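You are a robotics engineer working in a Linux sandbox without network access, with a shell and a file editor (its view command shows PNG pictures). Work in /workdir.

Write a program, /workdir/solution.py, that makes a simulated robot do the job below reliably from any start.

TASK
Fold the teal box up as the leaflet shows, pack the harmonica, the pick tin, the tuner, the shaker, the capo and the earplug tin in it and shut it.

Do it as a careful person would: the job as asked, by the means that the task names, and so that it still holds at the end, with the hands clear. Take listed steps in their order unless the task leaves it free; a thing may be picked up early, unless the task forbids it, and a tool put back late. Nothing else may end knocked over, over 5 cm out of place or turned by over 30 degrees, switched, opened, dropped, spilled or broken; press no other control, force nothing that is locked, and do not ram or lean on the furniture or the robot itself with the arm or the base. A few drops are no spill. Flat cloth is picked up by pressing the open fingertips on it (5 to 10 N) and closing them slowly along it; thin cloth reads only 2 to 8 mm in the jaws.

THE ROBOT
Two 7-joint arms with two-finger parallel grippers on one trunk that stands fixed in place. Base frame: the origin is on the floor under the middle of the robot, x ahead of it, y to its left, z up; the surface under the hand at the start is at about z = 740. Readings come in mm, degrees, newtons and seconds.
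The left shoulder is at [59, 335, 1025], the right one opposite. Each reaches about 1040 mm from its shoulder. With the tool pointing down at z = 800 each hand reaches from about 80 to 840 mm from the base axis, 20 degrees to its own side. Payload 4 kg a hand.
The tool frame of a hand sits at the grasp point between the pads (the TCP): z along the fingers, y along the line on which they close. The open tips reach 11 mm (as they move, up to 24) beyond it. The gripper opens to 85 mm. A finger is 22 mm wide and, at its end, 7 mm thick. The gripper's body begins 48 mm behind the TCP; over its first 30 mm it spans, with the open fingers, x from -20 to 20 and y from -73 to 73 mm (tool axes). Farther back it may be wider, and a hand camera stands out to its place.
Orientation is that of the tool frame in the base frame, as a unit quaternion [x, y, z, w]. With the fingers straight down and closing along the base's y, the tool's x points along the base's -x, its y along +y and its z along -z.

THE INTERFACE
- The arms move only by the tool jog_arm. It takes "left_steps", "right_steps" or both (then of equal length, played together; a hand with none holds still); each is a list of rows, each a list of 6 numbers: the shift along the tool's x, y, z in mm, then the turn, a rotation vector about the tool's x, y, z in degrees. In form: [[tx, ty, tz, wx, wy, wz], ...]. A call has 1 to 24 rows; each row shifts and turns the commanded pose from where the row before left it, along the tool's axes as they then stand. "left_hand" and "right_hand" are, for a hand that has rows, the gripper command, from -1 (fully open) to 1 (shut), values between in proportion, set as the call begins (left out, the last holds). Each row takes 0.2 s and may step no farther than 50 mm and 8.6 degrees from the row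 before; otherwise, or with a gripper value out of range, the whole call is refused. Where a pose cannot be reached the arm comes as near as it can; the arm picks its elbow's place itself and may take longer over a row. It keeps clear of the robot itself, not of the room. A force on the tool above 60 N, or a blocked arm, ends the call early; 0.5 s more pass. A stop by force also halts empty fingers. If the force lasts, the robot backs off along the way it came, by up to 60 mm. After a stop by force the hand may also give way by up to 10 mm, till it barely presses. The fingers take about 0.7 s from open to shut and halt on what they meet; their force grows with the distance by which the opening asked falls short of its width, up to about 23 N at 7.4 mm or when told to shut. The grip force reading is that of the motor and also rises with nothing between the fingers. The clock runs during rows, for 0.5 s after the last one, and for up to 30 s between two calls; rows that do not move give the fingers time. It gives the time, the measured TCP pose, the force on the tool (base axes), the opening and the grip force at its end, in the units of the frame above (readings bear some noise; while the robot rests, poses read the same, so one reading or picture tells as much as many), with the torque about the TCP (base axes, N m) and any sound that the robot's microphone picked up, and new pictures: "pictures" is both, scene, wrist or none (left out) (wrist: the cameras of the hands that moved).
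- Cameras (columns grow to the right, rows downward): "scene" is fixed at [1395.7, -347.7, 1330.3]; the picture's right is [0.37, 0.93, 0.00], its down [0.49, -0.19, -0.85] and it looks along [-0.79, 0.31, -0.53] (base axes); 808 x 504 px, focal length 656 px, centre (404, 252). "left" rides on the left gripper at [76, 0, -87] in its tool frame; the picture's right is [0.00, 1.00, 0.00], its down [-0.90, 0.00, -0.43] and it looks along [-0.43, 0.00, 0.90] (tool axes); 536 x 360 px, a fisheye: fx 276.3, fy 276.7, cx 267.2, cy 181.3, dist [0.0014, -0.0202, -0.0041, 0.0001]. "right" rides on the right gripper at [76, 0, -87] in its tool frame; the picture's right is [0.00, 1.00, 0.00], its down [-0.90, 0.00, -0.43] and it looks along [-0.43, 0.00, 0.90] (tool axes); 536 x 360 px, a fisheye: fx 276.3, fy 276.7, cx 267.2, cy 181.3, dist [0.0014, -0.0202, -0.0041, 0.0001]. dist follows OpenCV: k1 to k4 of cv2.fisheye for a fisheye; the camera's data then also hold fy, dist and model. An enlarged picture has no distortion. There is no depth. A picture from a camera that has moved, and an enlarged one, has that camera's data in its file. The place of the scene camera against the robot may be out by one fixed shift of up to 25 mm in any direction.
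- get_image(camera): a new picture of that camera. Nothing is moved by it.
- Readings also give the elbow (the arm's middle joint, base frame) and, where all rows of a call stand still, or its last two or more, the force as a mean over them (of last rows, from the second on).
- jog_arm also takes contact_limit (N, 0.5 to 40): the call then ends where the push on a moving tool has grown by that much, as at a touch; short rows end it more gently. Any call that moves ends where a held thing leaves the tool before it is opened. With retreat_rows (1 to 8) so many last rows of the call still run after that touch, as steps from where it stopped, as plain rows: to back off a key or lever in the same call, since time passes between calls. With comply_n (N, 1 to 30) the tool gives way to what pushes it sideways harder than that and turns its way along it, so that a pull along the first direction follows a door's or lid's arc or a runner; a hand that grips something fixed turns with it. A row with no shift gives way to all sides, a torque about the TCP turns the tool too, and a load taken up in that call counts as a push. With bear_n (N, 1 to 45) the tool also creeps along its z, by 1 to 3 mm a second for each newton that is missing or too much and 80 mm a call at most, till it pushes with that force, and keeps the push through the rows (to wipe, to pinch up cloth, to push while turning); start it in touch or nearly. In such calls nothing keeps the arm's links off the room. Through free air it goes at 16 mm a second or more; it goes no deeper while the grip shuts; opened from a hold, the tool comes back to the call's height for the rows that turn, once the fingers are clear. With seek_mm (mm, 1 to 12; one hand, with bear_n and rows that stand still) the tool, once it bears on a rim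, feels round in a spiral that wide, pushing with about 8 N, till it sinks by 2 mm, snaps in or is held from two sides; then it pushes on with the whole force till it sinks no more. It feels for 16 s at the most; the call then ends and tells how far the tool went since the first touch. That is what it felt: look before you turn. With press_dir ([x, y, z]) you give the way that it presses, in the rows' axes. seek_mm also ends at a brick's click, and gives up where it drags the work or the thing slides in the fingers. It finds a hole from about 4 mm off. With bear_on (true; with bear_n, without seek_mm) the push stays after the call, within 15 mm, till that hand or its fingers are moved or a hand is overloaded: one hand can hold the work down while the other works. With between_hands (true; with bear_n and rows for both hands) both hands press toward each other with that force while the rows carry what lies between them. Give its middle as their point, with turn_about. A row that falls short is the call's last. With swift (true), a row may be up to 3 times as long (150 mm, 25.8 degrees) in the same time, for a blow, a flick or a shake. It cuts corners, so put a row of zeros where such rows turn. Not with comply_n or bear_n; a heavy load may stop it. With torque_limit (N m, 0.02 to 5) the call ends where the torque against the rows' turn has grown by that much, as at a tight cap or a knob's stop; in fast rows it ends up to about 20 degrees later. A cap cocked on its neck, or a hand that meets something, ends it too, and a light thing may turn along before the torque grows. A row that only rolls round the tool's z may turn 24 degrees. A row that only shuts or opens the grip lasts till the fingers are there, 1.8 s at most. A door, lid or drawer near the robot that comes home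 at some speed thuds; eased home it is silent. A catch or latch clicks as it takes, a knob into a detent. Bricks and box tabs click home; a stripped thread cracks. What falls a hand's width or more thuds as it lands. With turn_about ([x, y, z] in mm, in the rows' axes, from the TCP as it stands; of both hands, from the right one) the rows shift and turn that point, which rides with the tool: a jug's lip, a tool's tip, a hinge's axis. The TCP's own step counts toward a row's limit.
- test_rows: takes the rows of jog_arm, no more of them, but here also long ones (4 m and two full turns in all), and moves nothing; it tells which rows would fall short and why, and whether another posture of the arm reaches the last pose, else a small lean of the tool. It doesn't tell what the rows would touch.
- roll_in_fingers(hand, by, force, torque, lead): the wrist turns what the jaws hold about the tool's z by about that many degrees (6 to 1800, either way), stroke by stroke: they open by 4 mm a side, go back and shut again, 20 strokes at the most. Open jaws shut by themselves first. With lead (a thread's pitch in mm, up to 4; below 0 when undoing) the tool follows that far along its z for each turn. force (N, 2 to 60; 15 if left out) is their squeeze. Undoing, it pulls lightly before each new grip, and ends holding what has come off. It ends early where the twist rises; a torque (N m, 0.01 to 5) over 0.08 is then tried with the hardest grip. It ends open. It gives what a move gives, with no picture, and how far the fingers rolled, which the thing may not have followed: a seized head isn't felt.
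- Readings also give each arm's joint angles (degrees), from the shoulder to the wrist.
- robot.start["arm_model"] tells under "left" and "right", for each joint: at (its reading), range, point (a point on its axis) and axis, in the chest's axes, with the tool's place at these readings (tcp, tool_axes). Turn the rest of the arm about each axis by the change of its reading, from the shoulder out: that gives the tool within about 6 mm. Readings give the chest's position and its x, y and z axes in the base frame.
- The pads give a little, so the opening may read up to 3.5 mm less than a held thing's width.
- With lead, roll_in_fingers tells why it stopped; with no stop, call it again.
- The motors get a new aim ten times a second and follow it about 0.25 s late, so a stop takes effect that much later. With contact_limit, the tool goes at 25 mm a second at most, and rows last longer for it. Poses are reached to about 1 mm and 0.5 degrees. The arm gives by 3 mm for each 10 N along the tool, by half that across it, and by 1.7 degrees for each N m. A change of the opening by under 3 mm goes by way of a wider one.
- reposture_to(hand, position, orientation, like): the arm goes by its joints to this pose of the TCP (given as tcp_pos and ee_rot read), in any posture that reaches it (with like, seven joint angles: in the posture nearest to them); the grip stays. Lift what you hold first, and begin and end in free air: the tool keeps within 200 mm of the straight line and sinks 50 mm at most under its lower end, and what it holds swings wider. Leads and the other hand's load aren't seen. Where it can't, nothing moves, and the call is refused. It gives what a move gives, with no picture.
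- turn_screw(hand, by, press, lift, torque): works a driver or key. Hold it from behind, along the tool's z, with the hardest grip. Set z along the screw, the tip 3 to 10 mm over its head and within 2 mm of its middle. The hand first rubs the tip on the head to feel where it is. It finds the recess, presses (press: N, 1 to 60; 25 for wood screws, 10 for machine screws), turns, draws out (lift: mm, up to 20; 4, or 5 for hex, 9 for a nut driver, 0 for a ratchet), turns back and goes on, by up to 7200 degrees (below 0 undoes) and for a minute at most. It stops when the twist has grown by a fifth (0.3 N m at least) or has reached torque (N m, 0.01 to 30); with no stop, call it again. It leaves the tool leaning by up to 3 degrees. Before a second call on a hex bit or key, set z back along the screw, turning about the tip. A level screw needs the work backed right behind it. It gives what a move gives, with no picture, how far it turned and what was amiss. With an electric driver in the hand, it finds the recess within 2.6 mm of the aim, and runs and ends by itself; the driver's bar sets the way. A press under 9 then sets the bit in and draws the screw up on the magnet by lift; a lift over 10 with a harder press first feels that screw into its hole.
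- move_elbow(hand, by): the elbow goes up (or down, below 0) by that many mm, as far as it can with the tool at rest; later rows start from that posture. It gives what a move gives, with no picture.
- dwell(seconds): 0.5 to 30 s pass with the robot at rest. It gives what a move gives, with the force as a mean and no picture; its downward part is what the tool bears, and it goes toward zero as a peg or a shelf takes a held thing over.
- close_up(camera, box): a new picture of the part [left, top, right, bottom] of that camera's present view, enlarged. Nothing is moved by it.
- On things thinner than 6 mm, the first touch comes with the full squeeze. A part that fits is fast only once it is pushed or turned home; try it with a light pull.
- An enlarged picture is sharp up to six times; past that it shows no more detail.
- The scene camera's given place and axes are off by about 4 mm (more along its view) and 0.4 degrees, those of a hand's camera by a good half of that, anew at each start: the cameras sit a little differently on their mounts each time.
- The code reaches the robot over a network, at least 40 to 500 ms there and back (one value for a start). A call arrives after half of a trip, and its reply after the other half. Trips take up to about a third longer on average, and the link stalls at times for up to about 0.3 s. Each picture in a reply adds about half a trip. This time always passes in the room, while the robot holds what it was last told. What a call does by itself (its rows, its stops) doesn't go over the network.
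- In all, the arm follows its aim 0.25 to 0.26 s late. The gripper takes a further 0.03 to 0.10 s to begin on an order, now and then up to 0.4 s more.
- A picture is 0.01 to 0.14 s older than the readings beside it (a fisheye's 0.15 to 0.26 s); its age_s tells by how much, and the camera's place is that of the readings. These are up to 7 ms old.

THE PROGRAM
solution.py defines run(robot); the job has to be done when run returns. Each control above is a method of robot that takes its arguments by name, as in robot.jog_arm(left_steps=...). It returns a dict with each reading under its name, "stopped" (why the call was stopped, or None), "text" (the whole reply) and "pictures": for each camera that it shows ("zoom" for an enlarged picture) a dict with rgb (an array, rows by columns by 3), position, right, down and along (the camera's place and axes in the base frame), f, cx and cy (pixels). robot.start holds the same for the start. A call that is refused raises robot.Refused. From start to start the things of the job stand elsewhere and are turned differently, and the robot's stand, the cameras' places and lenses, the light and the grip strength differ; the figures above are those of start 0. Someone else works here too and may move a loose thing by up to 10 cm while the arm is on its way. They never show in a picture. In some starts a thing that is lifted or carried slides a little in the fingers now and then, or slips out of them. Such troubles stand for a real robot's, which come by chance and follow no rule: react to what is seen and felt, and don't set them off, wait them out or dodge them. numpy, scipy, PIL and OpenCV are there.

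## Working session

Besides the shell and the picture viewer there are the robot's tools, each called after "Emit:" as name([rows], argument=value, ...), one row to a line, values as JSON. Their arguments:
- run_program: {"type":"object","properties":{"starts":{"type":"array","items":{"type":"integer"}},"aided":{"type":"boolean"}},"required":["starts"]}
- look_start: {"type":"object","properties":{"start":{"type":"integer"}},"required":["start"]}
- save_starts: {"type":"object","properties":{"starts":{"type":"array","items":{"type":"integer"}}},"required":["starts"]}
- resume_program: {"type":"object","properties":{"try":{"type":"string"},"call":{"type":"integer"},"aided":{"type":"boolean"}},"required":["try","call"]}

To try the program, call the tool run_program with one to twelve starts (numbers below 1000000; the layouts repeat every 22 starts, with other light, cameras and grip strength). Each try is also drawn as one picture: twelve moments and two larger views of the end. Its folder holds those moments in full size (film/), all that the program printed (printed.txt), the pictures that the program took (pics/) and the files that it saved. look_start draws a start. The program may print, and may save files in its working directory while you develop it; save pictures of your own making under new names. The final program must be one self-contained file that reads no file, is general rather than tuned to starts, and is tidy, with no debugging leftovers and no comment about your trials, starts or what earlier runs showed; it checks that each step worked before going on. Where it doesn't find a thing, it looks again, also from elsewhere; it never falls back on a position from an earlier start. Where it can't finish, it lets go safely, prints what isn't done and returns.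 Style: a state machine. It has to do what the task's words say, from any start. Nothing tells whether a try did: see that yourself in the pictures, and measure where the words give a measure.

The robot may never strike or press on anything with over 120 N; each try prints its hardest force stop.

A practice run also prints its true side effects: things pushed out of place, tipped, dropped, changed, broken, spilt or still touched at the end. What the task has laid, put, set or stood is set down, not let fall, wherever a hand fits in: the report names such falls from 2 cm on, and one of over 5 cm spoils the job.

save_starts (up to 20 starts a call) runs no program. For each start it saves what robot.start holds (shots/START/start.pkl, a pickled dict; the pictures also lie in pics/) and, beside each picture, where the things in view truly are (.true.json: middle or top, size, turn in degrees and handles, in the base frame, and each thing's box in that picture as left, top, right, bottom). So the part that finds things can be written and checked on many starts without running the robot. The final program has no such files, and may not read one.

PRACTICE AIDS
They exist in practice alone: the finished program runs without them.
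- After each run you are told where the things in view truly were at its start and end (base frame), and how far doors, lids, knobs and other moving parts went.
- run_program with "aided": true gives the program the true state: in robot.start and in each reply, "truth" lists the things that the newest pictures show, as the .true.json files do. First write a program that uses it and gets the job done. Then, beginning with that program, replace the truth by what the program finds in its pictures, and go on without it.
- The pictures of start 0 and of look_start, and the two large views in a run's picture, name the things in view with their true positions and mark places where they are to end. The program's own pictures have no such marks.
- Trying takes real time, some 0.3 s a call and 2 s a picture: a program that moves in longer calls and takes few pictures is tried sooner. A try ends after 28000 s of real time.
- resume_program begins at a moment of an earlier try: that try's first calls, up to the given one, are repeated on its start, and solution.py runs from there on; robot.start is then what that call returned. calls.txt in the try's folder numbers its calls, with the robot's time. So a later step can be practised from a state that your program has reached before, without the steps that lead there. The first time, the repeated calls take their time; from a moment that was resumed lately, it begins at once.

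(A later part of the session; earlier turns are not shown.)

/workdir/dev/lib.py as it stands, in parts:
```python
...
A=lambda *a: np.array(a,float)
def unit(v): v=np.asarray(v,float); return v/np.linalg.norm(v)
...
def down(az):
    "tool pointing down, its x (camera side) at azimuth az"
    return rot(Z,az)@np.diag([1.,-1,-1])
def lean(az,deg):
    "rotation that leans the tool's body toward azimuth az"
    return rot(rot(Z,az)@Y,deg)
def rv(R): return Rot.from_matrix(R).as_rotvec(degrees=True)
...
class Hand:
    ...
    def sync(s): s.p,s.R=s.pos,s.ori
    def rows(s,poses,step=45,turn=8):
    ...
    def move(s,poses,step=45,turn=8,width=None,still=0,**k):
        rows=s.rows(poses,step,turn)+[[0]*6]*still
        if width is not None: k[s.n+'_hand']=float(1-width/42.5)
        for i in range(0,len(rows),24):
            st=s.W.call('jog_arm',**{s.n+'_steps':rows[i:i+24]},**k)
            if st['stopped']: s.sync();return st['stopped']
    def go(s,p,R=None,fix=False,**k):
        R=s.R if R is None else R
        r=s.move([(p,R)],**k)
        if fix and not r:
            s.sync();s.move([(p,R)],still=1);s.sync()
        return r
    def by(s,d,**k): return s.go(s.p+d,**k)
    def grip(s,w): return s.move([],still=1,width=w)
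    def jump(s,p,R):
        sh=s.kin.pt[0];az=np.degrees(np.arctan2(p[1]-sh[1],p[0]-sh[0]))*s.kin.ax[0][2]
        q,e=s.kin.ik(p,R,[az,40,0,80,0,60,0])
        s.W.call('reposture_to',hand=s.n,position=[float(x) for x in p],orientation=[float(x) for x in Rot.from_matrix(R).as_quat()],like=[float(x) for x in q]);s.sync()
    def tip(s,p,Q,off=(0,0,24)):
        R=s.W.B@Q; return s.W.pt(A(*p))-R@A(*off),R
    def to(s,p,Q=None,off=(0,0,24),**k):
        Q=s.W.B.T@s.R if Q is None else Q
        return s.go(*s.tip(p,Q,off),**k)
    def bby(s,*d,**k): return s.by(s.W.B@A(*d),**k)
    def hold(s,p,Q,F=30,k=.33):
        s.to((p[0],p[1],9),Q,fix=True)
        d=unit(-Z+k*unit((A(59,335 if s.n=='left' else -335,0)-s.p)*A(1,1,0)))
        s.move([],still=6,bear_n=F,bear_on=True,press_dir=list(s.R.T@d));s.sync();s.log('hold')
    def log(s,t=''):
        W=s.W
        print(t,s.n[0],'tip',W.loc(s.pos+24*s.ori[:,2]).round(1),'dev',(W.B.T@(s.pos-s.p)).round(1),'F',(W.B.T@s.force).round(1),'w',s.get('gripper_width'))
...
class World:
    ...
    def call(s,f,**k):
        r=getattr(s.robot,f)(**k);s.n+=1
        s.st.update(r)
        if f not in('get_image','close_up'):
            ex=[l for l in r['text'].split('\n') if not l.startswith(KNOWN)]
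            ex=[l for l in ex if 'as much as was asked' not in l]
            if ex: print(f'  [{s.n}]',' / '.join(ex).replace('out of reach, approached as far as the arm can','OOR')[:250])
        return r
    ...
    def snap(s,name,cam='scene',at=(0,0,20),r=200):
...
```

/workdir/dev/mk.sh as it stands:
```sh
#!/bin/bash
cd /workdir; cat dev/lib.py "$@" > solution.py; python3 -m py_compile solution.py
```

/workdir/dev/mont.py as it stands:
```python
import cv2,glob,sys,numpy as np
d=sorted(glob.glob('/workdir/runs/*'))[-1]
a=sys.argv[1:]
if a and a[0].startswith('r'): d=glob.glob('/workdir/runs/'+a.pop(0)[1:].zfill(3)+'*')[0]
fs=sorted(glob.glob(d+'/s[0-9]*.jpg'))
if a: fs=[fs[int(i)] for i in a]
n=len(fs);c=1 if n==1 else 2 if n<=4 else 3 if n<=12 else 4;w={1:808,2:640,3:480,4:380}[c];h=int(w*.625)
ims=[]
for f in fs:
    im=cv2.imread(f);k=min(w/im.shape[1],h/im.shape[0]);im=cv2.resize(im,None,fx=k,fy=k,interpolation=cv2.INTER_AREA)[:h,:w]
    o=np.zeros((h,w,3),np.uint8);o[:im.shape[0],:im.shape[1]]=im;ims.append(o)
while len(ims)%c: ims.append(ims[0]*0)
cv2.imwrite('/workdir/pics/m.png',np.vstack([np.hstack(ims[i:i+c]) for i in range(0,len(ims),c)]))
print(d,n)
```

View /workdir/pics/m.png

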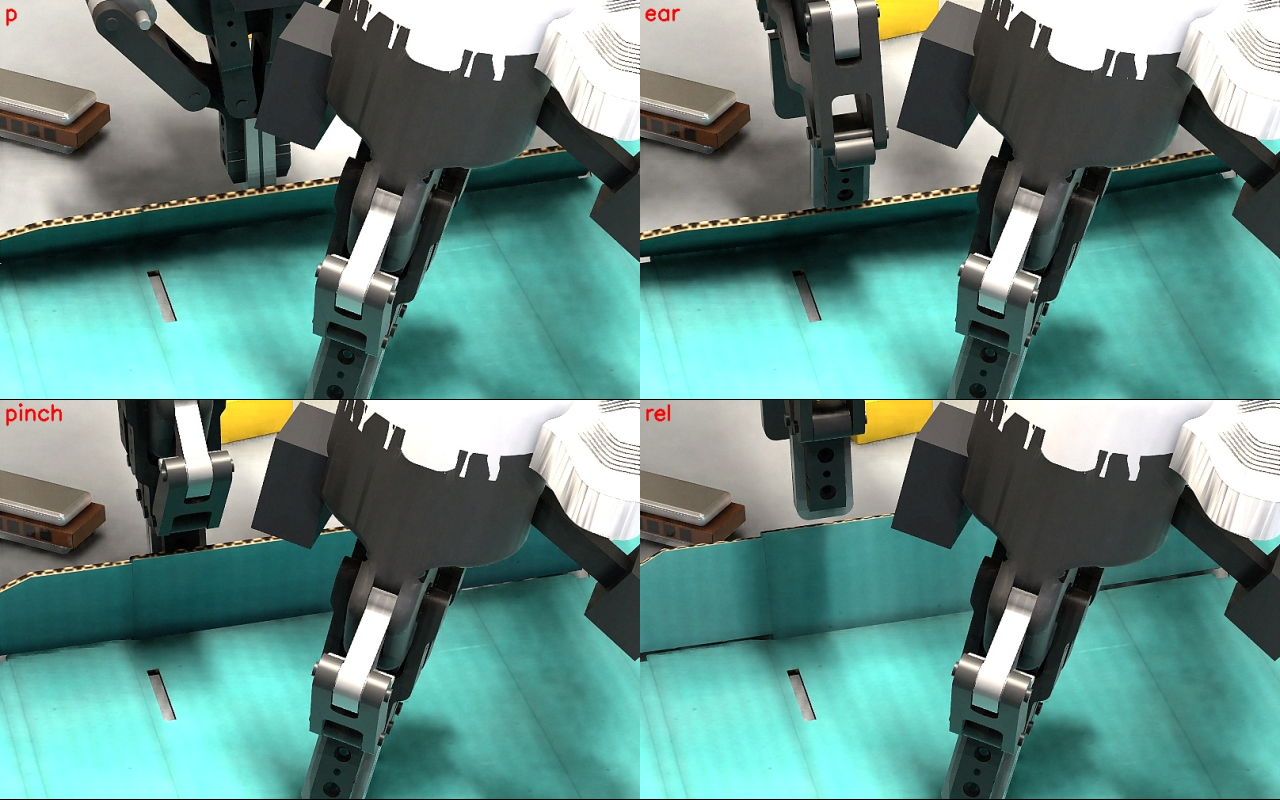

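```bash
cd /workdir
cat >> dev/lib.py <<'E'
def both(W,pl,pr,n,**k):
    a=W.L.rows([(W.L.p+(pl[0]-W.L.p)*i/n,W.L.R@Rot.from_rotvec(rv(W.L.R.T@pl[1])*i/n,degrees=True).as_matrix()) for i in range(1,n+1)],50,8.5)
    b=W.R.rows([(W.R.p+(pr[0]-W.R.p)*i/n,W.R.R@Rot.from_rotvec(rv(W.R.R.T@pr[1])*i/n,degrees=True).as_matrix()) for i in range(1,n+1)],50,8.5)
    return W.call('jog_arm',left_steps=a,right_steps=b,**k)
def cs(a): return np.cos(np.radians(a)),np.sin(np.radians(a))
def lift(H,hinge,d,r,Q,F=14,stages=(15,35,55),gap=5):
    "friction-lift the edge at hinge+r*d"
    W=H.W;d=A(*d,0);hinge=A(*hinge,0)
    p=hinge+d*(r+11+gap)
    H.to(p+70*Z,Q);H.to(p+4*Z,Q,fix=True)
    H.bby(0,0,-6,step=1,contact_limit=2)
    H.move([(H.p+.3*Z,None)],still=4,bear_n=F,press_dir=list(H.R.T@W.B@-d));H.log('bear')
    a0=0
    for a in stages:
        t=np.radians(np.linspace(a0,a,max(7,int(r*(a-a0)/57/4))));a0=a
        P=[(H.p+W.B@(r*(np.cos(x)-np.cos(t[0]))*d+r*(np.sin(x)-np.sin(t[0]))*Z),None) for x in t[1:]]
        m=t.mean()
        H.move(P,bear_n=F,press_dir=list(H.R.T@W.B@-(np.cos(m)*d+np.sin(m)*Z)))
    H.log('lifted');H.sync()
def path(H,pts,Q,step=12,off=(0,0,24),**k): return H.move([H.tip(p,Q,off) for p in pts],step=step,**k)
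def unhold(H,up=90):
    H.sync();H.by(25*unit(Z-.33*unit((A(59,335 if H.n=='left' else -335,0)-H.p)*A(1,1,0))),step=8);H.by(up*Z);H.sync()
def side(H,s,v=10,cyc=4):
    Q=down(0)
    lift(H,(96.5*s,v),(s,0),47.2,Q)
    H.bby(38*s,0,8,step=10);H.sync();H.log('rel')
    path(H,[(160*s,v,8),(125*s,v-15,10),(105*s,-20,25),(87*s,-20,25)],Q);H.log('over')
    path(H,[(125*s,-20,25),(87*s,-20,25),(87*s,-20,25)]*cyc+[(135*s,-20,25),(135*s,-20,80)],Q,step=20)
def ear(H,s,e,amax=165,L=58):
    "s: side sign, e: -1 front, +1 back"
    P=[]
    def at(a,w=7,r=L-14,gap=0):
        c,n=cs(a);o=11*abs(c)+11*abs(n)*(a>20)*.8+1.5+gap;o=min(o,14+gap)
        return H.tip((s*(97.5-r*n+o*c),e*(68.2+r*c+o*n),w),lean(0,s*8*max(0,1-a/120))@down(0))
    H.go(*at(0,80,gap=18));H.go(*at(0,7,gap=14),fix=True)
    H.move([at(a) for a in np.linspace(0,amax,15)],step=15,still=2);H.log('ear')
    return at
E
cat > dev/e4.py <<'E'
def run(robot):
    W=World(robot);L,R=W.L,W.R
    L.grip(0);R.grip(0)
    QL=lean(90,10)@down(0);QR=lean(-90,10)@down(0)
    L.jump(*L.tip((0,200,150),QL));R.jump(*R.tip((0,-40,150),QR))
    L.to((0,200,7),QL,fix=True);R.to((0,-40,7),QR,fix=True)
    both(W,(L.p,L.R),(R.p,R.R),4,bear_n=8)
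    W.o=A(535,-65,740);W.B=np.eye(3)
    both(W,L.tip((0,200,7),QL),R.tip((0,-40,7),QR),16,bear_n=8);L.log();R.log()
    both(W,(L.p+90*Z,L.R),(R.p+90*Z,R.R),5);L.sync();R.sync()
    W.snap('drag')
    R.to((-160,0,100),down(0))
    QH=lean(90,22)@down(0)
    L.to((0,45,60),QH);L.hold((0,45),QH,35)
    side(R,-1);W.snap('near');L.log()
    path(R,[(-135,-100,90),(160,-100,90)],down(0),step=45)
    side(R,1);W.snap('far');L.log()
    for s in (1,-1):
        at=ear(R,s,-1);W.snap('ear')
        R.move([at(a) for a in (140,115,90,70)]+[at(70,80)],step=20);W.snap('rel')
E
dev/mk.sh dev/e4.py
```

```text
(no output)
```

Emit:
run_program(starts=[19], aided=true)

```text
start 19: the program ran to its end; ended at 112 s after 58 calls; force stops 0; side effects: fan box is still touched; picture: runs/013_start19/film.png
truly, at the start (base frame, mm): teal box middle [569.0, -30.0, 741.0], turned -14.0 degrees; harmonica middle [315.0, -121.0, 750.0], turned -10.0 degrees; teal box inside top [569.0, -28.0, 743.0], turned -14.0 degrees; pick tin middle [335.0, 191.0, 748.0], turned 82.0 degrees; tuner middle [329.0, 73.0, 751.0], turned -8.0 degrees; shaker middle [753.0, -117.0, 750.0], turned 168.0 degrees; capo middle [846.0, -171.0, 749.0], turned -92.0 degrees; earplug tin middle [778.0, -187.0, 749.0], turned 123.0 degrees; teal box left lid wing middle [507.0, 179.0, 741.0], turned to 0.0 degrees (shut 90.0, open 0.0); leaflet middle [565.0, 384.0, 873.0], turned 0.0 degrees; teal box inner wall middle [533.0, -174.0, 741.0], turned to 0.0 degrees (shut 90.0, open 0.0); teal box wall top middle [540.0, -148.0, 741.0], turned to -0.0 degrees (shut 90.0, open 0.0); teal box left back ear middle [475.0, 91.0, 741.0], turned to 0.0 degrees (shut 90.0, open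 0.0); teal box lid middle [613.0, 150.0, 741.0], turned to -0.0 degrees (shut 90.0, open 0.0); teal box front wall middle [546.0, -122.0, 741.0], turned to -0.0 degrees (shut 90.0, open 0.0); teal box lid flap middle [634.0, 233.0, 741.0], turned to 0.0 degrees (shut 90.0, open 0.0)
truly, at the end (base frame, mm): teal box middle [543.0, -55.0, 741.0], turned -5.0 degrees; harmonica middle [315.0, -121.0, 750.0], turned -10.0 degrees; teal box inside top [544.0, -53.0, 743.0], turned -5.0 degrees; pick tin middle [335.0, 191.0, 748.0], turned 82.0 degrees; tuner middle [329.0, 73.0, 751.0], turned -8.0 degrees; shaker middle [753.0, -117.0, 750.0], turned 168.0 degrees; capo middle [846.0, -171.0, 749.0], turned -92.0 degrees; earplug tin middle [778.0, -187.0, 749.0], turned 123.0 degrees; teal box back wall middle [551.0, 40.0, 741.0], turned to 0.3 degrees (shut 90.0, open 0.0); teal box left front ear middle [417.0, -143.0, 750.0], turned to -1.1 degrees (shut 90.0, open 0.0); teal box front wall middle [536.0, -150.0, 742.0], turned to 0.7 degrees (shut 90.0, open 0.0); teal box wall top middle [533.0, -177.0, 742.0], turned to -0.0 degrees (shut 90.0, open 0.0); teal box left back ear middle [434.0, 49.0, 751.0], turned to 0.4 degrees (shut 90.0, open 0.0); teal box right back ear middle [669.0, 30.0, 751.0], turned to 0.2 degrees (shut 90.0, open 0.0); teal box left side middle [426.0, -45.0, 751.0], turned to 23.0 degrees (shut 90.0, open 0.0); teal box inner wall middle [531.0, -203.0, 743.0], turned to -0.0 degrees (shut 90.0, open 0.0)
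truly, parts that move: teal box left lid wing turns from 90 (shut) to 0 (open) degrees: 0 at the start, 0 to 0.2 on the way, 0.2 at the end; teal box inner wall turns from 90 (shut) to 0 (open) degrees: 0 at the start, 0 to 0 on the way, -0 at the end; teal box wall top turns from 90 (shut) to 0 (open) degrees: -0 at the start, -0 to -0 on the way, -0 at the end; teal box left back ear turns from 90 (shut) to 0 (open) degrees: 0 at the start, 0 to 0.4 on the way, 0.4 at the end; teal box lid turns from 90 (shut) to 0 (open) degrees: -0 at the start, -0.4 to -0 on the way, -0.3 at the end; teal box front wall turns from 90 (shut) to 0 (open) degrees: -0 at the start, -0 to 0.7 on the way, 0.7 at the end; teal box lid flap turns from 90 (shut) to 0 (open) degrees: 0 at the start, 0 to 0.2 on the way, 0.2 at the end; teal box back wall turns from 90 (shut) to 0 (open) degrees: -0 at the start, -0 to 0.4 on the way, 0.3 at the end
 l tip [  4.4 199.9   3. ] dev [ 4.1 -0.2 -4. ] F [3.2 2.4 6.9] w 0.0
 r tip [  3.8 -34.4   2.8] dev [ 3.6  5.4 -4.2] F [2.2 3.3 9.7] w 0.2
#12 drag [543.0, -56.0, 741.0] -5.0 0 {}
hold l tip [-0.3 45.8  2.8] dev [0. 0. 0.] F [-0.9  1.1 34.1] w 0.0
bear r tip [-154.3   10.7    0.8] dev [6.5 1.1 0.8] F [-13.2   0.6   5.1] w 0.2
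lifted r tip [-127.2    9.8   41.8] dev [13.2  0.2  3.1] F [-8.5 -3.   8.5] w 0.2
rel r tip [-159.9   10.2   46.2] dev [0. 0. 0.] F [ 0.2  0.5 -0.9] w 0.2
over r tip [-92.2 -19.8  23.2] dev [-4.7  0.3 -1.8] F [-5.9  0.5 -0.5] w 0.2
#30 near [547.0, -56.0, 741.0] -5.0 0 {'ls': 63.0}
 l tip [-0.9 45.5  2.7] dev [ 3.2  0.1 -0.1] F [ 4.1 -0.6 33.8] w 0.0
bear r tip [152.3   8.2   1.4] dev [-8.3 -1.5  3. ] F [11.   0.8 -0.1] w 0.2
lifted r tip [124.5   7.   42.4] dev [-16.   -2.9   5.3] F [ 9.  -2.5  8.9] w 0.2
rel r tip [154.7   9.5  40.8] dev [0. 0. 0.] F [0.2 1.6 0.5] w 0.2
over r tip [ 89.3 -20.3  26.9] dev [ 2.  -0.3  1.9] F [ 4.8  0.  -0.5] w 0.2
#44 far [542.0, -56.0, 741.0] -5.0 0 {'rs': 62.3, 'ls': 62.9}
 l tip [-0.8 45.8  2.8] dev [-1.5 -0.1  0. ] F [-1.6 -0.  36.2] w 0.0
ear r tip [ 72.8 -28.5   6.4] dev [ 0.1  0.6 -0.6] F [ 0.3 -0.3 -0.6] w 0.2
#49 ear [542.0, -56.0, 741.0] -5.0 0 {'rs': 23.3, 'rfe': -1.4, 'ls': 62.9}
#51 rel [542.0, -56.0, 741.0] -5.0 0 {'rfe': -1.4, 'ls': 62.9}
ear r tip [-73.2 -29.2   8. ] dev [-0.7  0.1  1. ] F [0.2 0.4 0.2] w 0.2
#56 ear [543.0, -55.0, 741.0] -5.0 0 {'ls': 23.0, 'lfe': -1.1, 'fw': 0.7}
#58 rel [543.0, -55.0, 741.0] -5.0 0 {'lfe': -1.1, 'fw': 0.7, 'ls': 23.0}
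```

```bash
cd /workdir; python3 dev/mont.py 1 2 3 4 5 6; head -5 $(ls -d runs/*|tail -1)/printed.txt
```

```text
/workdir/runs/013_start19 6
 l tip [  4.4 199.9   3. ] dev [ 4.1 -0.2 -4. ] F [3.2 2.4 6.9] w 0.0
 r tip [  3.8 -34.4   2.8] dev [ 3.6  5.4 -4.2] F [2.2 3.3 9.7] w 0.2
#12 drag [543.0, -56.0, 741.0] -5.0 0 {}
hold l tip [-0.3 45.8  2.8] dev [0. 0. 0.] F [-0.9  1.1 34.1] w 0.0
bear r tip [-154.3   10.7    0.8] dev [6.5 1.1 0.8] F [-13.2   0.6   5.1] w 0.2
```

View /workdir/pics/m.png

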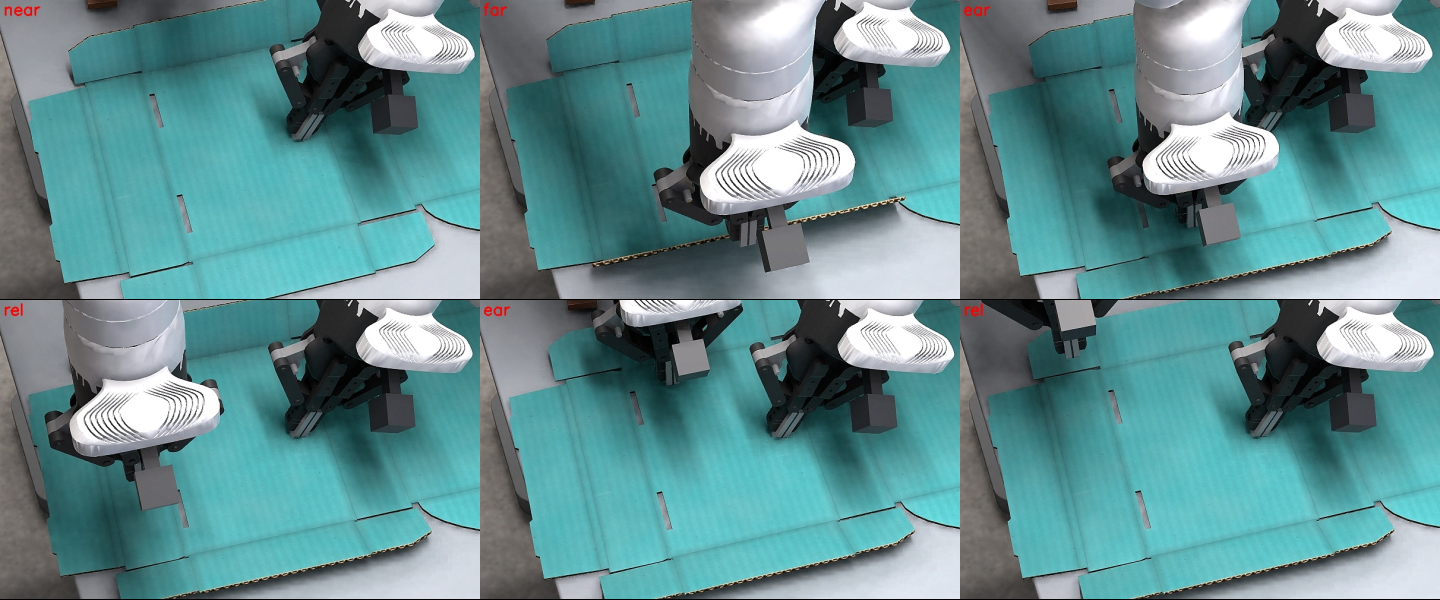

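```bash
cd /workdir && python3 - <<'E'
s=open('/workdir/dev/lib.py').read()
s=s.replace("H.go(*at(0,80,gap=18));H.go(*at(0,7,gap=14),fix=True)","H.go(*at(0,80,gap=28));H.go(*at(0,7,gap=24))")
s+='''
def overbend(H,s,cyc=4,w=35):
    Q=down(0)
    path(H,[(145*s,-20,80),(145*s,-20,28)],Q,step=45)
    path(H,[(95*s,-20,28),(70*s,-20,w),(70*s,-20,w),(95*s,-20,30),(120*s,-20,28)]*(cyc-1)+[(95*s,-20,28),(70*s,-20,w),(70*s,-20,w)],Q,step=30);H.log('over');H.W.snap('over')
    path(H,[(95*s,-20,30),(130*s,-20,28),(130*s,-20,80)],Q,step=30)
'''
open('/workdir/dev/lib.py','w').write(s)
E
cat > dev/e5.py <<'E'
def run(robot):
    W=World(robot);L,R=W.L,W.R
    for s in (1,-1):
        overbend(R,s,3 if s>0 else 8);W.snap('rel')
        at=ear(R,s,-1);W.snap('ear')
        R.move([at(a) for a in (140,115,90,70)]+[at(70,80)],step=20);
        R.to((-150,-100,90),down(0));W.snap('rel')
E
dev/mk.sh dev/e5.py
```

```text
(no output)
```

Emit:
resume_program(try="013_start19", call=44, aided=true)

```text
start 19: the program ran to its end; ended at 133 s after 26 calls; force stops 0; side effects: fan box is still touched; picture: runs/014_start19/film.png
truly, at the start (base frame, mm): teal box middle [569.0, -30.0, 741.0], turned -14.0 degrees; harmonica middle [315.0, -121.0, 750.0], turned -10.0 degrees; teal box inside top [569.0, -28.0, 743.0], turned -14.0 degrees; pick tin middle [335.0, 191.0, 748.0], turned 82.0 degrees; tuner middle [329.0, 73.0, 751.0], turned -8.0 degrees; shaker middle [753.0, -117.0, 750.0], turned 168.0 degrees; capo middle [846.0, -171.0, 749.0], turned -92.0 degrees; earplug tin middle [778.0, -187.0, 749.0], turned 123.0 degrees; teal box left lid wing middle [507.0, 179.0, 741.0], turned to 0.0 degrees (shut 90.0, open 0.0); leaflet middle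 [565.0, 384.0, 873.0], turned 0.0 degrees; teal box inner wall middle [533.0, -174.0, 741.0], turned to 0.0 degrees (shut 90.0, open 0.0); teal box wall top middle [540.0, -148.0, 741.0], turned to -0.0 degrees (shut 90.0, open 0.0); teal box left back ear middle [475.0, 91.0, 741.0], turned to 0.0 degrees (shut 90.0, open 0.0); teal box lid middle [613.0, 150.0, 741.0], turned to -0.0 degrees (shut 90.0, open 0.0); teal box front wall middle [546.0, -122.0, 741.0], turned to -0.0 degrees (shut 90.0, open 0.0); teal box lid flap middle [634.0, 233.0, 741.0], turned to 0.0 degrees (shut 90.0, open 0.0)
truly, at the end (base frame, mm): teal box middle [542.0, -56.0, 741.0], turned -5.0 degrees; harmonica middle [315.0, -121.0, 750.0], turned -10.0 degrees; teal box inside top [542.0, -55.0, 743.0], turned -5.0 degrees; pick tin middle [335.0, 191.0, 748.0], turned 82.0 degrees; tuner middle [329.0, 73.0, 751.0], turned -8.0 degrees; shaker middle [753.0, -117.0, 750.0], turned 168.0 degrees; capo middle [846.0, -171.0, 749.0], turned -92.0 degrees; earplug tin middle [778.0, -187.0, 749.0], turned 123.0 degrees; teal box back wall middle [551.0, 39.0, 742.0], turned to 0.4 degrees (shut 90.0, open 0.0); teal box left front ear middle [457.0, -119.0, 775.0], turned to 86.4 degrees (shut 90.0, open 0.0); teal box left back ear middle [445.0, 48.0, 763.0], turned to -1.2 degrees (shut 90.0, open 0.0); teal box right back ear middle [661.0, 28.0, 761.0], turned to -1.3 degrees (shut 90.0, open 0.0); teal box left side middle [437.0, -46.0, 763.0], turned to 66.9 degrees (shut 90.0, open 0.0); teal box right side middle [651.0, -67.0, 761.0], turned to 56.2 degrees (shut 90.0, open 0.0); teal box lid middle [560.0, 128.0, 742.0], turned to -0.4 degrees (shut 90.0, open 0.0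); teal box front wall middle [533.0, -151.0, 742.0], turned to -0.0 degrees (shut 90.0, open 0.0)
truly, parts that move: teal box left lid wing turns from 90 (shut) to 0 (open) degrees: 0 at the start, 0 to 0.2 on the way, 0.2 at the end; teal box inner wall turns from 90 (shut) to 0 (open) degrees: 0 at the start, 0 to 0 on the way, -0 at the end; teal box wall top turns from 90 (shut) to 0 (open) degrees: -0 at the start, -0 to 0.1 on the way, 0 at the end; teal box left back ear turns from 90 (shut) to 0 (open) degrees: 0 at the start, -3 to 0.4 on the way, -1.2 at the end; teal box lid turns from 90 (shut) to 0 (open) degrees: -0 at the start, -0.4 to -0 on the way, -0.4 at the end; teal box front wall turns from 90 (shut) to 0 (open) degrees: -0 at the start, -0.1 to 0.2 on the way, -0 at the end; teal box lid flap turns from 90 (shut) to 0 (open) degrees: 0 at the start, 0 to 0.2 on the way, 0.2 at the end; teal box back wall turns from 90 (shut) to 0 (open) degrees: -0 at the start, -0 to 0.4 on the way, 0.4 at the end
over r tip [ 70.5 -19.9  36.2] dev [0.5 0.1 1.2] F [1.1 0.5 3. ] w 0.0
#4 over [542.0, -56.0, 741.0] -5.0 0 {'rs': 133.8, 'rfe': -1.4, 'rbe': -1.4, 'ls': 62.9}
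#6 rel [542.0, -56.0, 741.0] -5.0 0 {'rs': 71.8, 'rbe': -1.3, 'rfe': -1.3, 'ls': 62.9}
ear r tip [ 72.1 -30.    6.9] dev [-0.4 -0.5 -0.1] F [-0.4  0.2 -0.1] w 0.0
#10 ear [542.0, -56.0, 741.0] -5.0 0 {'rfe': 161.9, 'rs': 64.0, 'rbe': -1.3, 'ls': 62.9}
#13 rel [542.0, -56.0, 741.0] -5.0 0 {'rbe': -1.3, 'ls': 62.9, 'rs': 56.2}
over r tip [-69.4 -20.5  35.5] dev [ 0.5 -0.5  0.5] F [-0.7  0.3  3.1] w 0.0
#17 over [542.0, -56.0, 741.0] -5.0 0 {'ls': 134.8, 'lfe': -1.2, 'lbe': -1.3, 'rbe': -1.3, 'rs': 56.2}
#19 rel [542.0, -56.0, 741.0] -5.0 0 {'ls': 76.2, 'lbe': -1.2, 'lfe': -1.2, 'rbe': -1.3, 'rs': 56.2}
ear r tip [-73.7 -30.3   5.8] dev [-1.3 -0.9 -1.2] F [ 0.7  0.6 -0.2] w 0.0
#23 ear [542.0, -56.0, 741.0] -5.0 0 {'lfe': 164.6, 'ls': 73.6, 'lbe': -1.2, 'rbe': -1.3, 'rs': 56.2}
#26 rel [542.0, -56.0, 741.0] -5.0 0 {'lfe': 86.4, 'lbe': -1.2, 'rbe': -1.3, 'ls': 66.9, 'rs': 56.2}
```

```bash
cd /workdir; python3 dev/mont.py 2 3 6 7
```

```text
/workdir/runs/014_start19 4
```

View /workdir/pics/m.png

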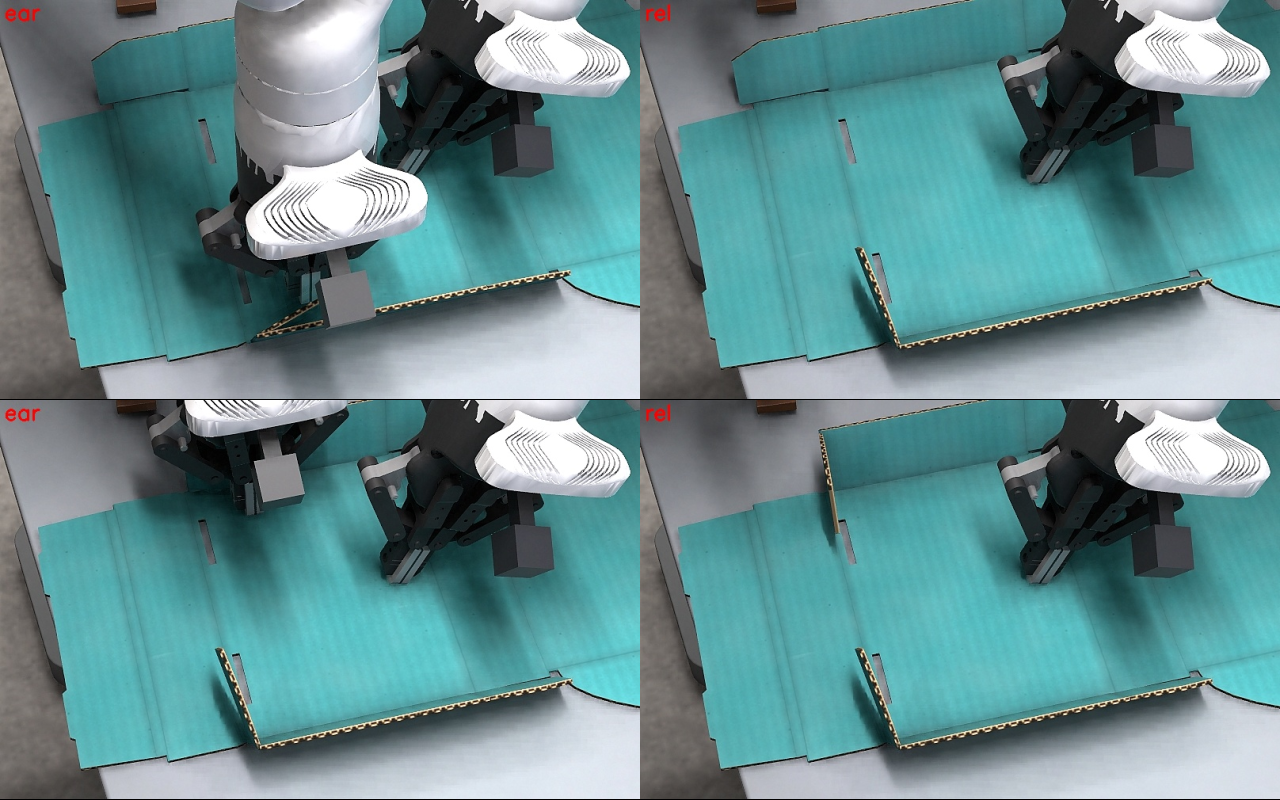

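```bash
cd /workdir && tail -2 runs/014_start19/calls.txt
cat >> dev/lib.py <<'E'
def overbend(H,s,w=34):
    Q=down(0)
    path(H,[(145*s,-20,80),(145*s,-20,28)],Q,step=45)
    path(H,[(95*s,-20,28),(70*s,-20,w)],Q,step=20,still=18);H.W.call('dwell',seconds=3)
    path(H,[(95*s,-20,32),(130*s,-20,28),(130*s,-20,80)],Q,step=12)
def ear(H,s,e,amax=128,L=58):
    def at(a,w=None,r=L-12,gap=0):
        if w is None: w=np.interp(a,[0,60,amax],[13,11,5.5])
        c,n=cs(a);o=11*abs(c)+11*abs(n)*(a>20)*.8+1.5+gap;o=min(o,14+gap)
        return H.tip((s*(97.5-r*n+o*c),e*(68.2+r*c+o*n),w),lean(0,s*5*max(0,1-a/90))@down(0))
    H.go(*at(0,80,gap=28));H.go(*at(0,gap=24))
    H.move([at(a) for a in np.linspace(0,60,8)],step=15);H.W.snap('e60',at=(s*80,e*70,20),r=90)
    H.move([at(a) for a in np.linspace(70,amax,7)],step=15,still=10);H.log('ear');H.W.snap('emax',at=(s*80,e*70,20),r=90)
    H.move([at(a,5.5) for a in (110,90,70,50)],step=15);H.W.snap('back',at=(s*80,e*70,20),r=90)
    H.go(*at(45,80));H.W.snap('up',at=(s*80,e*70,20),r=90)
E
cat > dev/e5.py <<'E'
def run(robot):
    W=World(robot);L,R=W.L,W.R
    for s in (1,-1):
        overbend(R,s);W.snap('rel')
        ear(R,s,-1)
    sn=lambda n:W.snap(n,at=(0,-90,20),r=140)
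    Q=down(-90)
    R.to((-100,-190,80),down(0))
    lift(R,(0,-71.5),(0,-1),97.5,Q,F=8,stages=(10,25,45));sn('front')
E
dev/mk.sh dev/e5.py
```

```text
69 133.0 s jog_arm
70 133.1 s close_up
```

Emit:
resume_program(try="013_start19", call=44, aided=true)

```text
start 19: the program ran to its end; ended at 163 s after 41 calls; force stops 0; side effects: fan box is still touched; fan box inner is still touched; picture: runs/015_start19/film.png
truly, at the start (base frame, mm): teal box middle [569.0, -30.0, 741.0], turned -14.0 degrees; harmonica middle [315.0, -121.0, 750.0], turned -10.0 degrees; teal box inside top [569.0, -28.0, 743.0], turned -14.0 degrees; pick tin middle [335.0, 191.0, 748.0], turned 82.0 degrees; tuner middle [329.0, 73.0, 751.0], turned -8.0 degrees; shaker middle [753.0, -117.0, 750.0], turned 168.0 degrees; capo middle [846.0, -171.0, 749.0], turned -92.0 degrees; earplug tin middle [778.0, -187.0, 749.0], turned 123.0 degrees; teal box left lid wing middle [507.0, 179.0, 741.0], turned to 0.0 degrees (shut 90.0, open 0.0); leaflet middle [565.0, 384.0, 873.0], turned 0.0 degrees; teal box inner wall middle [533.0, -174.0, 741.0], turned to 0.0 degrees (shut 90.0, open 0.0); teal box wall top middle [540.0, -148.0, 741.0], turned to -0.0 degrees (shut 90.0, open 0.0); teal box left back ear middle [475.0, 91.0, 741.0], turned to 0.0 degrees (shut 90.0, open 0.0); teal box lid middle [613.0, 150.0, 741.0], turned to -0.0 degrees (shut 90.0, open 0.0); teal box front wall middle [546.0, -122.0, 741.0], turned to -0.0 degrees (shut 90.0, open 0.0); teal box lid flap middle [634.0, 233.0, 741.0], turned to 0.0 degrees (shut 90.0, open 0.0)
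truly, at the end (base frame, mm): teal box middle [542.0, -56.0, 741.0], turned -5.0 degrees; harmonica middle [315.0, -121.0, 750.0], turned -10.0 degrees; teal box inside top [542.0, -54.0, 743.0], turned -5.0 degrees; pick tin middle [335.0, 191.0, 748.0], turned 82.0 degrees; tuner middle [329.0, 73.0, 751.0], turned -8.0 degrees; shaker middle [753.0, -117.0, 750.0], turned 168.0 degrees; capo middle [846.0, -171.0, 749.0], turned -92.0 degrees; earplug tin middle [778.0, -187.0, 749.0], turned 123.0 degrees; teal box inner wall middle [530.0, -183.0, 789.0], turned to 13.9 degrees (shut 90.0, open 0.0); teal box back wall middle [551.0, 39.0, 742.0], turned to 0.4 degrees (shut 90.0, open 0.0); teal box wall top middle [531.0, -172.0, 765.0], turned to 26.8 degrees (shut 90.0, open 0.0); teal box front wall middle [533.0, -149.0, 752.0], turned to 26.1 degrees (shut 90.0, open 0.0); teal box left back ear middle [448.0, 48.0, 763.0], turned to -1.1 degrees (shut 90.0, open 0.0); teal box right back ear middle [657.0, 28.0, 763.0], turned to -1.2 degrees (shut 90.0, open 0.0); teal box left side middle [439.0, -46.0, 764.0], turned to 72.2 degrees (shut 90.0, open 0.0); teal box right front ear middle [614.0, -141.0, 774.0], turned to 71.2 degrees (shut 90.0, open 0.0)
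truly, parts that move: teal box left lid wing turns from 90 (shut) to 0 (open) degrees: 0 at the start, 0 to 0.2 on the way, 0.1 at the end; teal box inner wall turns from 90 (shut) to 0 (open) degrees: 0 at the start, 0 to 13.9 on the way, 13.9 at the end; teal box wall top turns from 90 (shut) to 0 (open) degrees: -0 at the start, -0 to 26.8 on the way, 26.8 at the end; teal box left back ear turns from 90 (shut) to 0 (open) degrees: 0 at the start, -1.2 to 0 on the way, -1.1 at the end; teal box lid turns from 90 (shut) to 0 (open) degrees: -0 at the start, -0.4 to -0 on the way, -0.4 at the end; teal box front wall turns from 90 (shut) to 0 (open) degrees: -0 at the start, -0 to 26.1 on the way, 26.1 at the end; teal box lid flap turns from 90 (shut) to 0 (open) degrees: 0 at the start, 0 to 0 on the way, 0 at the end; teal box back wall turns from 90 (shut) to 0 (open) degrees: 0.4 at the start, 0.4 to 0.4 on the way, 0.4 at the end
#6 rel [542.0, -56.0, 741.0] -5.0 0 {'rs': 78.6, 'rbe': -1.3, 'rfe': -1.3, 'ls': 62.9, 'rlw': 0.7}
#10 e60 [542.0, -56.0, 741.0] -5.0 0 {'rfe': 61.5, 'rbe': -1.3, 'rs': 90.1, 'ls': 62.9}
ear r tip [ 52.1 -51.    5.5] dev [-0.6 -0.   0. ] F [ 0.1 -0.3  1.3] w 0.0
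#12 emax [542.0, -56.0, 741.0] -5.0 0 {'rfe': 129.8, 'rs': 81.8, 'rbe': -1.3, 'ls': 62.9}
#14 back [542.0, -56.0, 741.0] -5.0 0 {'rfe': 73.6, 'rbe': -1.3, 'rs': 67.9, 'ls': 62.9}
#16 up [542.0, -56.0, 741.0] -5.0 0 {'rfe': 71.3, 'rbe': -1.3, 'ls': 62.9, 'rs': 67.9}
#21 rel [542.0, -56.0, 741.0] -5.0 0 {'ls': 78.5, 'lbe': -1.2, 'lfe': -1.1, 'rbe': -1.3, 'rs': 67.9, 'rfe': 71.3}
#25 e60 [542.0, -56.0, 741.0] -5.0 0 {'lfe': 59.8, 'ls': 90.6, 'rbe': -1.3, 'rs': 67.9}
ear r tip [-52.5 -52.5   5.7] dev [ 0.1 -1.5  0.2] F [-0.3 -0.2  0.2] w 0.0
#27 emax [542.0, -56.0, 741.0] -5.0 0 {'lfe': 128.9, 'ls': 84.0, 'rbe': -1.2, 'rs': 67.9}
#29 back [542.0, -56.0, 741.0] -5.0 0 {'lfe': 66.2, 'rbe': -1.2, 'ls': 72.8, 'rs': 67.9}
#31 up [542.0, -56.0, 741.0] -5.0 0 {'lfe': 65.9, 'rbe': -1.2, 'ls': 72.2, 'rs': 67.9}
bear r tip [   1.  -181.7   -2.3] dev [0.8 3.4 0.2] F [-0.7 -8.1  2.2] w 0.0
lifted r tip [   1.3 -148.2   65.8] dev [ 1.1  8.2 -0.6] F [ 0.2 -5.2  1.8] w 0.0
#41 front [542.0, -56.0, 741.0] -5.0 0 {'iw': 13.9, 'wt': 26.8, 'fw': 26.0, 'rbe': -1.2, 'ls': 72.2, 'rfe': 71.2, 'rs': 67.9, 'lfe': 65.9}
```

```bash
cd /workdir && cat >> dev/lib.py <<'E'
def tipz(g): return float(np.interp(g,[0,20,43,65,85],[24,23.6,21.5,17.3,11]))
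def nudge(H,s):
    path(H,[(140*s,-10,90),(140*s,-10,30)],down(0),step=45)
    path(H,[(109*s,-10,30),(109*s,-10,30),(130*s,-10,30)],down(0),step=6);H.bby(0,0,70)
def rollover(H):
    W=H.W;sn=lambda n:W.snap(n,at=(0,-70,20),r=130)
    Q=down(-90);g=36;off=(0,0,tipz(g))
    H.to((0,-185,110),Q,off,width=g)
    H.to((0,-185,62),Q,off)
    path(H,[(0,-130,64),(0,-102,72)],Q,off=off,step=10);H.log('up');sn('up')
    path(H,[(0,-80,72),(0,-62,64),(0,-57,53)],Q,off=off,step=6);H.log('flat');sn('flat')
    path(H,[(0,-60,45),(0,-59,30)],Q,off=off,step=5);H.log('down');sn('down')
    H.bby(0,-4,0);H.grip(22)
    path(H,[(0,-63,18),(0,-68,16)],Q,off=(0,0,24),step=5);H.log('down2');sn('down2')
    H.grip(0);H.log('pinch');sn('pinch')
    H.grip(30);H.bby(0,0,90);sn('rel')
E
cat > dev/e6.py <<'E'
def run(robot):
    W=World(robot);L,R=W.L,W.R
    sn=lambda n:W.snap(n,at=(0,-70,20),r=130)
    Q=down(-90)
    R.p=R.p+W.B@A(0,3,-1)
    path(R,[(0,-130,76),(0,-100,76),(0,-82,72)],Q,step=6,still=10);R.log();sn('up')
    path(R,[(0,-160,62),(0,-160,120)],Q);sn('rel')
    nudge(R,1);R.to((0,-150,120));nudge(R,-1);sn('nudged')
    unhold(L,40);QH=lean(90,20)@down(90);L.to((0,55,40),QH);L.hold((0,55),QH,30);sn('rehold')
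    R.to((-130,-185,110),down(-45))
    rollover(R)
E
dev/mk.sh dev/e6.py
```

```text
(no output)
```

Emit:
resume_program(try="015_start19", call=85, aided=true)

```text
start 19: the program ran to its end; ended at 220 s after 38 calls; force stops 1, the hardest at 61 N; side effects: fan box is still touched; picture: runs/016_start19/film.png
truly, at the start (base frame, mm): teal box middle [569.0, -30.0, 741.0], turned -14.0 degrees; harmonica middle [315.0, -121.0, 750.0], turned -10.0 degrees; teal box inside top [569.0, -28.0, 743.0], turned -14.0 degrees; pick tin middle [335.0, 191.0, 748.0], turned 82.0 degrees; tuner middle [329.0, 73.0, 751.0], turned -8.0 degrees; shaker middle [753.0, -117.0, 750.0], turned 168.0 degrees; capo middle [846.0, -171.0, 749.0], turned -92.0 degrees; earplug tin middle [778.0, -187.0, 749.0], turned 123.0 degrees; teal box left lid wing middle [507.0, 179.0, 741.0], turned to 0.0 degrees (shut 90.0, open 0.0); leaflet middle [565.0, 384.0, 873.0], turned 0.0 degrees; teal box inner wall middle [533.0, -174.0, 741.0], turned to 0.0 degrees (shut 90.0, open 0.0); teal box wall top middle [540.0, -148.0, 741.0], turned to -0.0 degrees (shut 90.0, open 0.0); teal box left back ear middle [475.0, 91.0, 741.0], turned to 0.0 degrees (shut 90.0, open 0.0); teal box lid middle [613.0, 150.0, 741.0], turned to -0.0 degrees (shut 90.0, open 0.0); teal box front wall middle [546.0, -122.0, 741.0], turned to -0.0 degrees (shut 90.0, open 0.0); teal box lid flap middle [634.0, 233.0, 741.0], turned to 0.0 degrees (shut 90.0, open 0.0)
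truly, at the end (base frame, mm): teal box middle [545.0, -54.0, 741.0], turned -5.0 degrees; harmonica middle [315.0, -121.0, 750.0], turned -10.0 degrees; teal box inside top [545.0, -52.0, 743.0], turned -5.0 degrees; pick tin middle [335.0, 191.0, 748.0], turned 82.0 degrees; tuner middle [329.0, 73.0, 751.0], turned -8.0 degrees; shaker middle [753.0, -117.0, 750.0], turned 168.0 degrees; capo middle [846.0, -171.0, 749.0], turned -92.0 degrees; earplug tin middle [778.0, -187.0, 749.0], turned 123.0 degrees; teal box back wall middle [553.0, 41.0, 741.0], turned to 0.0 degrees (shut 90.0, open 0.0); teal box inner wall middle [536.0, -152.0, 810.0], turned to 1.4 degrees (shut 90.0, open 0.0); teal box left back ear middle [451.0, 50.0, 764.0], turned to -1.1 degrees (shut 90.0, open 0.0); teal box right back ear middle [655.0, 32.0, 764.0], turned to -1.2 degrees (shut 90.0, open 0.0); teal box left side middle [443.0, -45.0, 765.0], turned to 76.7 degrees (shut 90.0, open 0.0); teal box right side middle [647.0, -62.0, 765.0], turned to 76.8 degrees (shut 90.0, open 0.0); teal box lid middle [561.0, 131.0, 741.0], turned to -0.0 degrees (shut 90.0, open 0.0); teal box wall top middle [537.0, -151.0, 784.0], turned to 32.5 degrees (shut 90.0, open 0.0)
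truly, parts that move: teal box left lid wing turns from 90 (shut) to 0 (open) degrees: 0 at the start, 0 to 0.2 on the way, 0.1 at the end; teal box inner wall turns from 90 (shut) to 0 (open) degrees: 0 at the start, 0 to 13.9 on the way, 1.4 at the end; teal box wall top turns from 90 (shut) to 0 (open) degrees: -0 at the start, -0 to 62.5 on the way, 32.5 at the end; teal box left back ear turns from 90 (shut) to 0 (open) degrees: 0 at the start, -1.1 to 0 on the way, -1.1 at the end; teal box lid turns from 90 (shut) to 0 (open) degrees: -0 at the start, -0.4 to -0 on the way, -0 at the end; teal box front wall turns from 90 (shut) to 0 (open) degrees: -0 at the start, -0 to 98.8 on the way, 94.7 at the end; teal box lid flap turns from 90 (shut) to 0 (open) degrees: 0 at the start, 0 to 0 on the way, 0 at the end; teal box back wall turns from 90 (shut) to 0 (open) degrees: 0.4 at the start, 0 to 0.4 on the way, 0 at the end
 r tip [ -0.9 -82.2  73. ] dev [-0.8 -0.3  1. ] F [ 0.7 -2.1  1.1] w 0.0
#3 up [542.0, -56.0, 741.0] -5.0 0 {'iw': 5.2, 'wt': 18.4, 'fw': 83.5, 'lfe': 87.0, 'rfe': 86.8, 'lbe': -1.1, 'rbe': -1.2}
#5 rel [542.0, -56.0, 741.0] -5.0 0 {'iw': 1.4, 'lbe': -1.1, 'rbe': -1.2, 'ls': 69.4, 'wt': 11.4, 'rs': 67.9}
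#13 nudged [542.0, -56.0, 741.0] -5.0 0 {'ls': 78.5, 'lbe': -1.1, 'rbe': -1.2, 'rs': 78.5, 'lfe': 72.8, 'fw': 39.3}
hold l tip [-1.1 54.8  5.9] dev [0. 0. 0.] F [-1.6  0.2 31.8] w 0.1
#20 rehold [542.0, -56.0, 741.0] -5.0 0 {'lbe': -1.1, 'ls': 78.5, 'rbe': -1.2, 'rs': 78.5, 'lfe': 72.8, 'fw': 39.3}
up r tip [  -0.3 -101.9   70.6] dev [-0.2  0.1  0.5] F [ 0.5 -0.3 -0.5] w 35.8
#25 up [542.0, -56.0, 741.0] -5.0 0 {'iw': 3.4, 'wt': 14.9, 'fw': 70.0, 'rfe': 82.2, 'lfe': 82.1, 'lbe': -1.1, 'rbe': -1.2}
flat r tip [  0.8 -55.8  58.2] dev [0.8 1.1 7.1] F [-0.7 -3.3  9.8] w 36.8
#27 flat [542.0, -56.0, 741.0] -5.0 0 {'iw': 10.5, 'wt': 47.3, 'fw': 98.6, 'rfe': 123.3, 'lfe': 123.0, 'lbe': -1.1, 'rbe': -1.2}
down r tip [  1.8 -53.6  52.9] dev [ 2.   4.6 24.8] F [-5.8 -3.7 40. ] w 39.0
#29 down [542.0, -56.0, 741.0] -5.0 0 {'iw': 9.8, 'wt': 57.5, 'fw': 98.8, 'rfe': 132.0, 'lfe': 131.3, 'lbe': -1.1, 'rbe': -1.2}
  [32] stops so far: 1, the hardest at 61 N / stopped in row 5 (right hand): the force on the tool passed its limit at 61 N (the readings are from after the stop); the commanded pose is now the measured one
down2 r tip [  3.2 -55.2  56. ] dev [0. 0. 0.] F [-2.5 -4.2  8. ] w 20.5
#33 down2 [543.0, -55.0, 741.0] -5.0 0 {'iw': 5.4, 'wt': 60.6, 'fw': 96.8, 'rfe': 127.5, 'lfe': 124.8, 'lbe': -1.1, 'rbe': -1.2}
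  [34] stops so far: 1, the hardest at 61 N
pinch r tip [  2.3 -53.9  56.1] dev [0.1 2.3 0.1] F [-2.2 -1.1 10. ] w 0.1
#35 pinch [545.0, -54.0, 741.0] -5.0 0 {'iw': 6.8, 'wt': 60.4, 'fw': 96.1, 'rfe': 123.4, 'lfe': 123.5, 'lbe': -1.1, 'rbe': -1.2}
  [36] stops so far: 1, the hardest at 61 N
  [37] stops so far: 1, the hardest at 61 N
#38 rel [545.0, -54.0, 741.0] -5.0 0 {'iw': 1.4, 'lbe': -1.1, 'rbe': -1.2, 'ls': 76.7, 'rs': 76.8, 'wt': 32.5}
```

```bash
cd /workdir; python3 dev/mont.py 3 4 5 6 8 9
```

```text
/workdir/runs/016_start19 6
```

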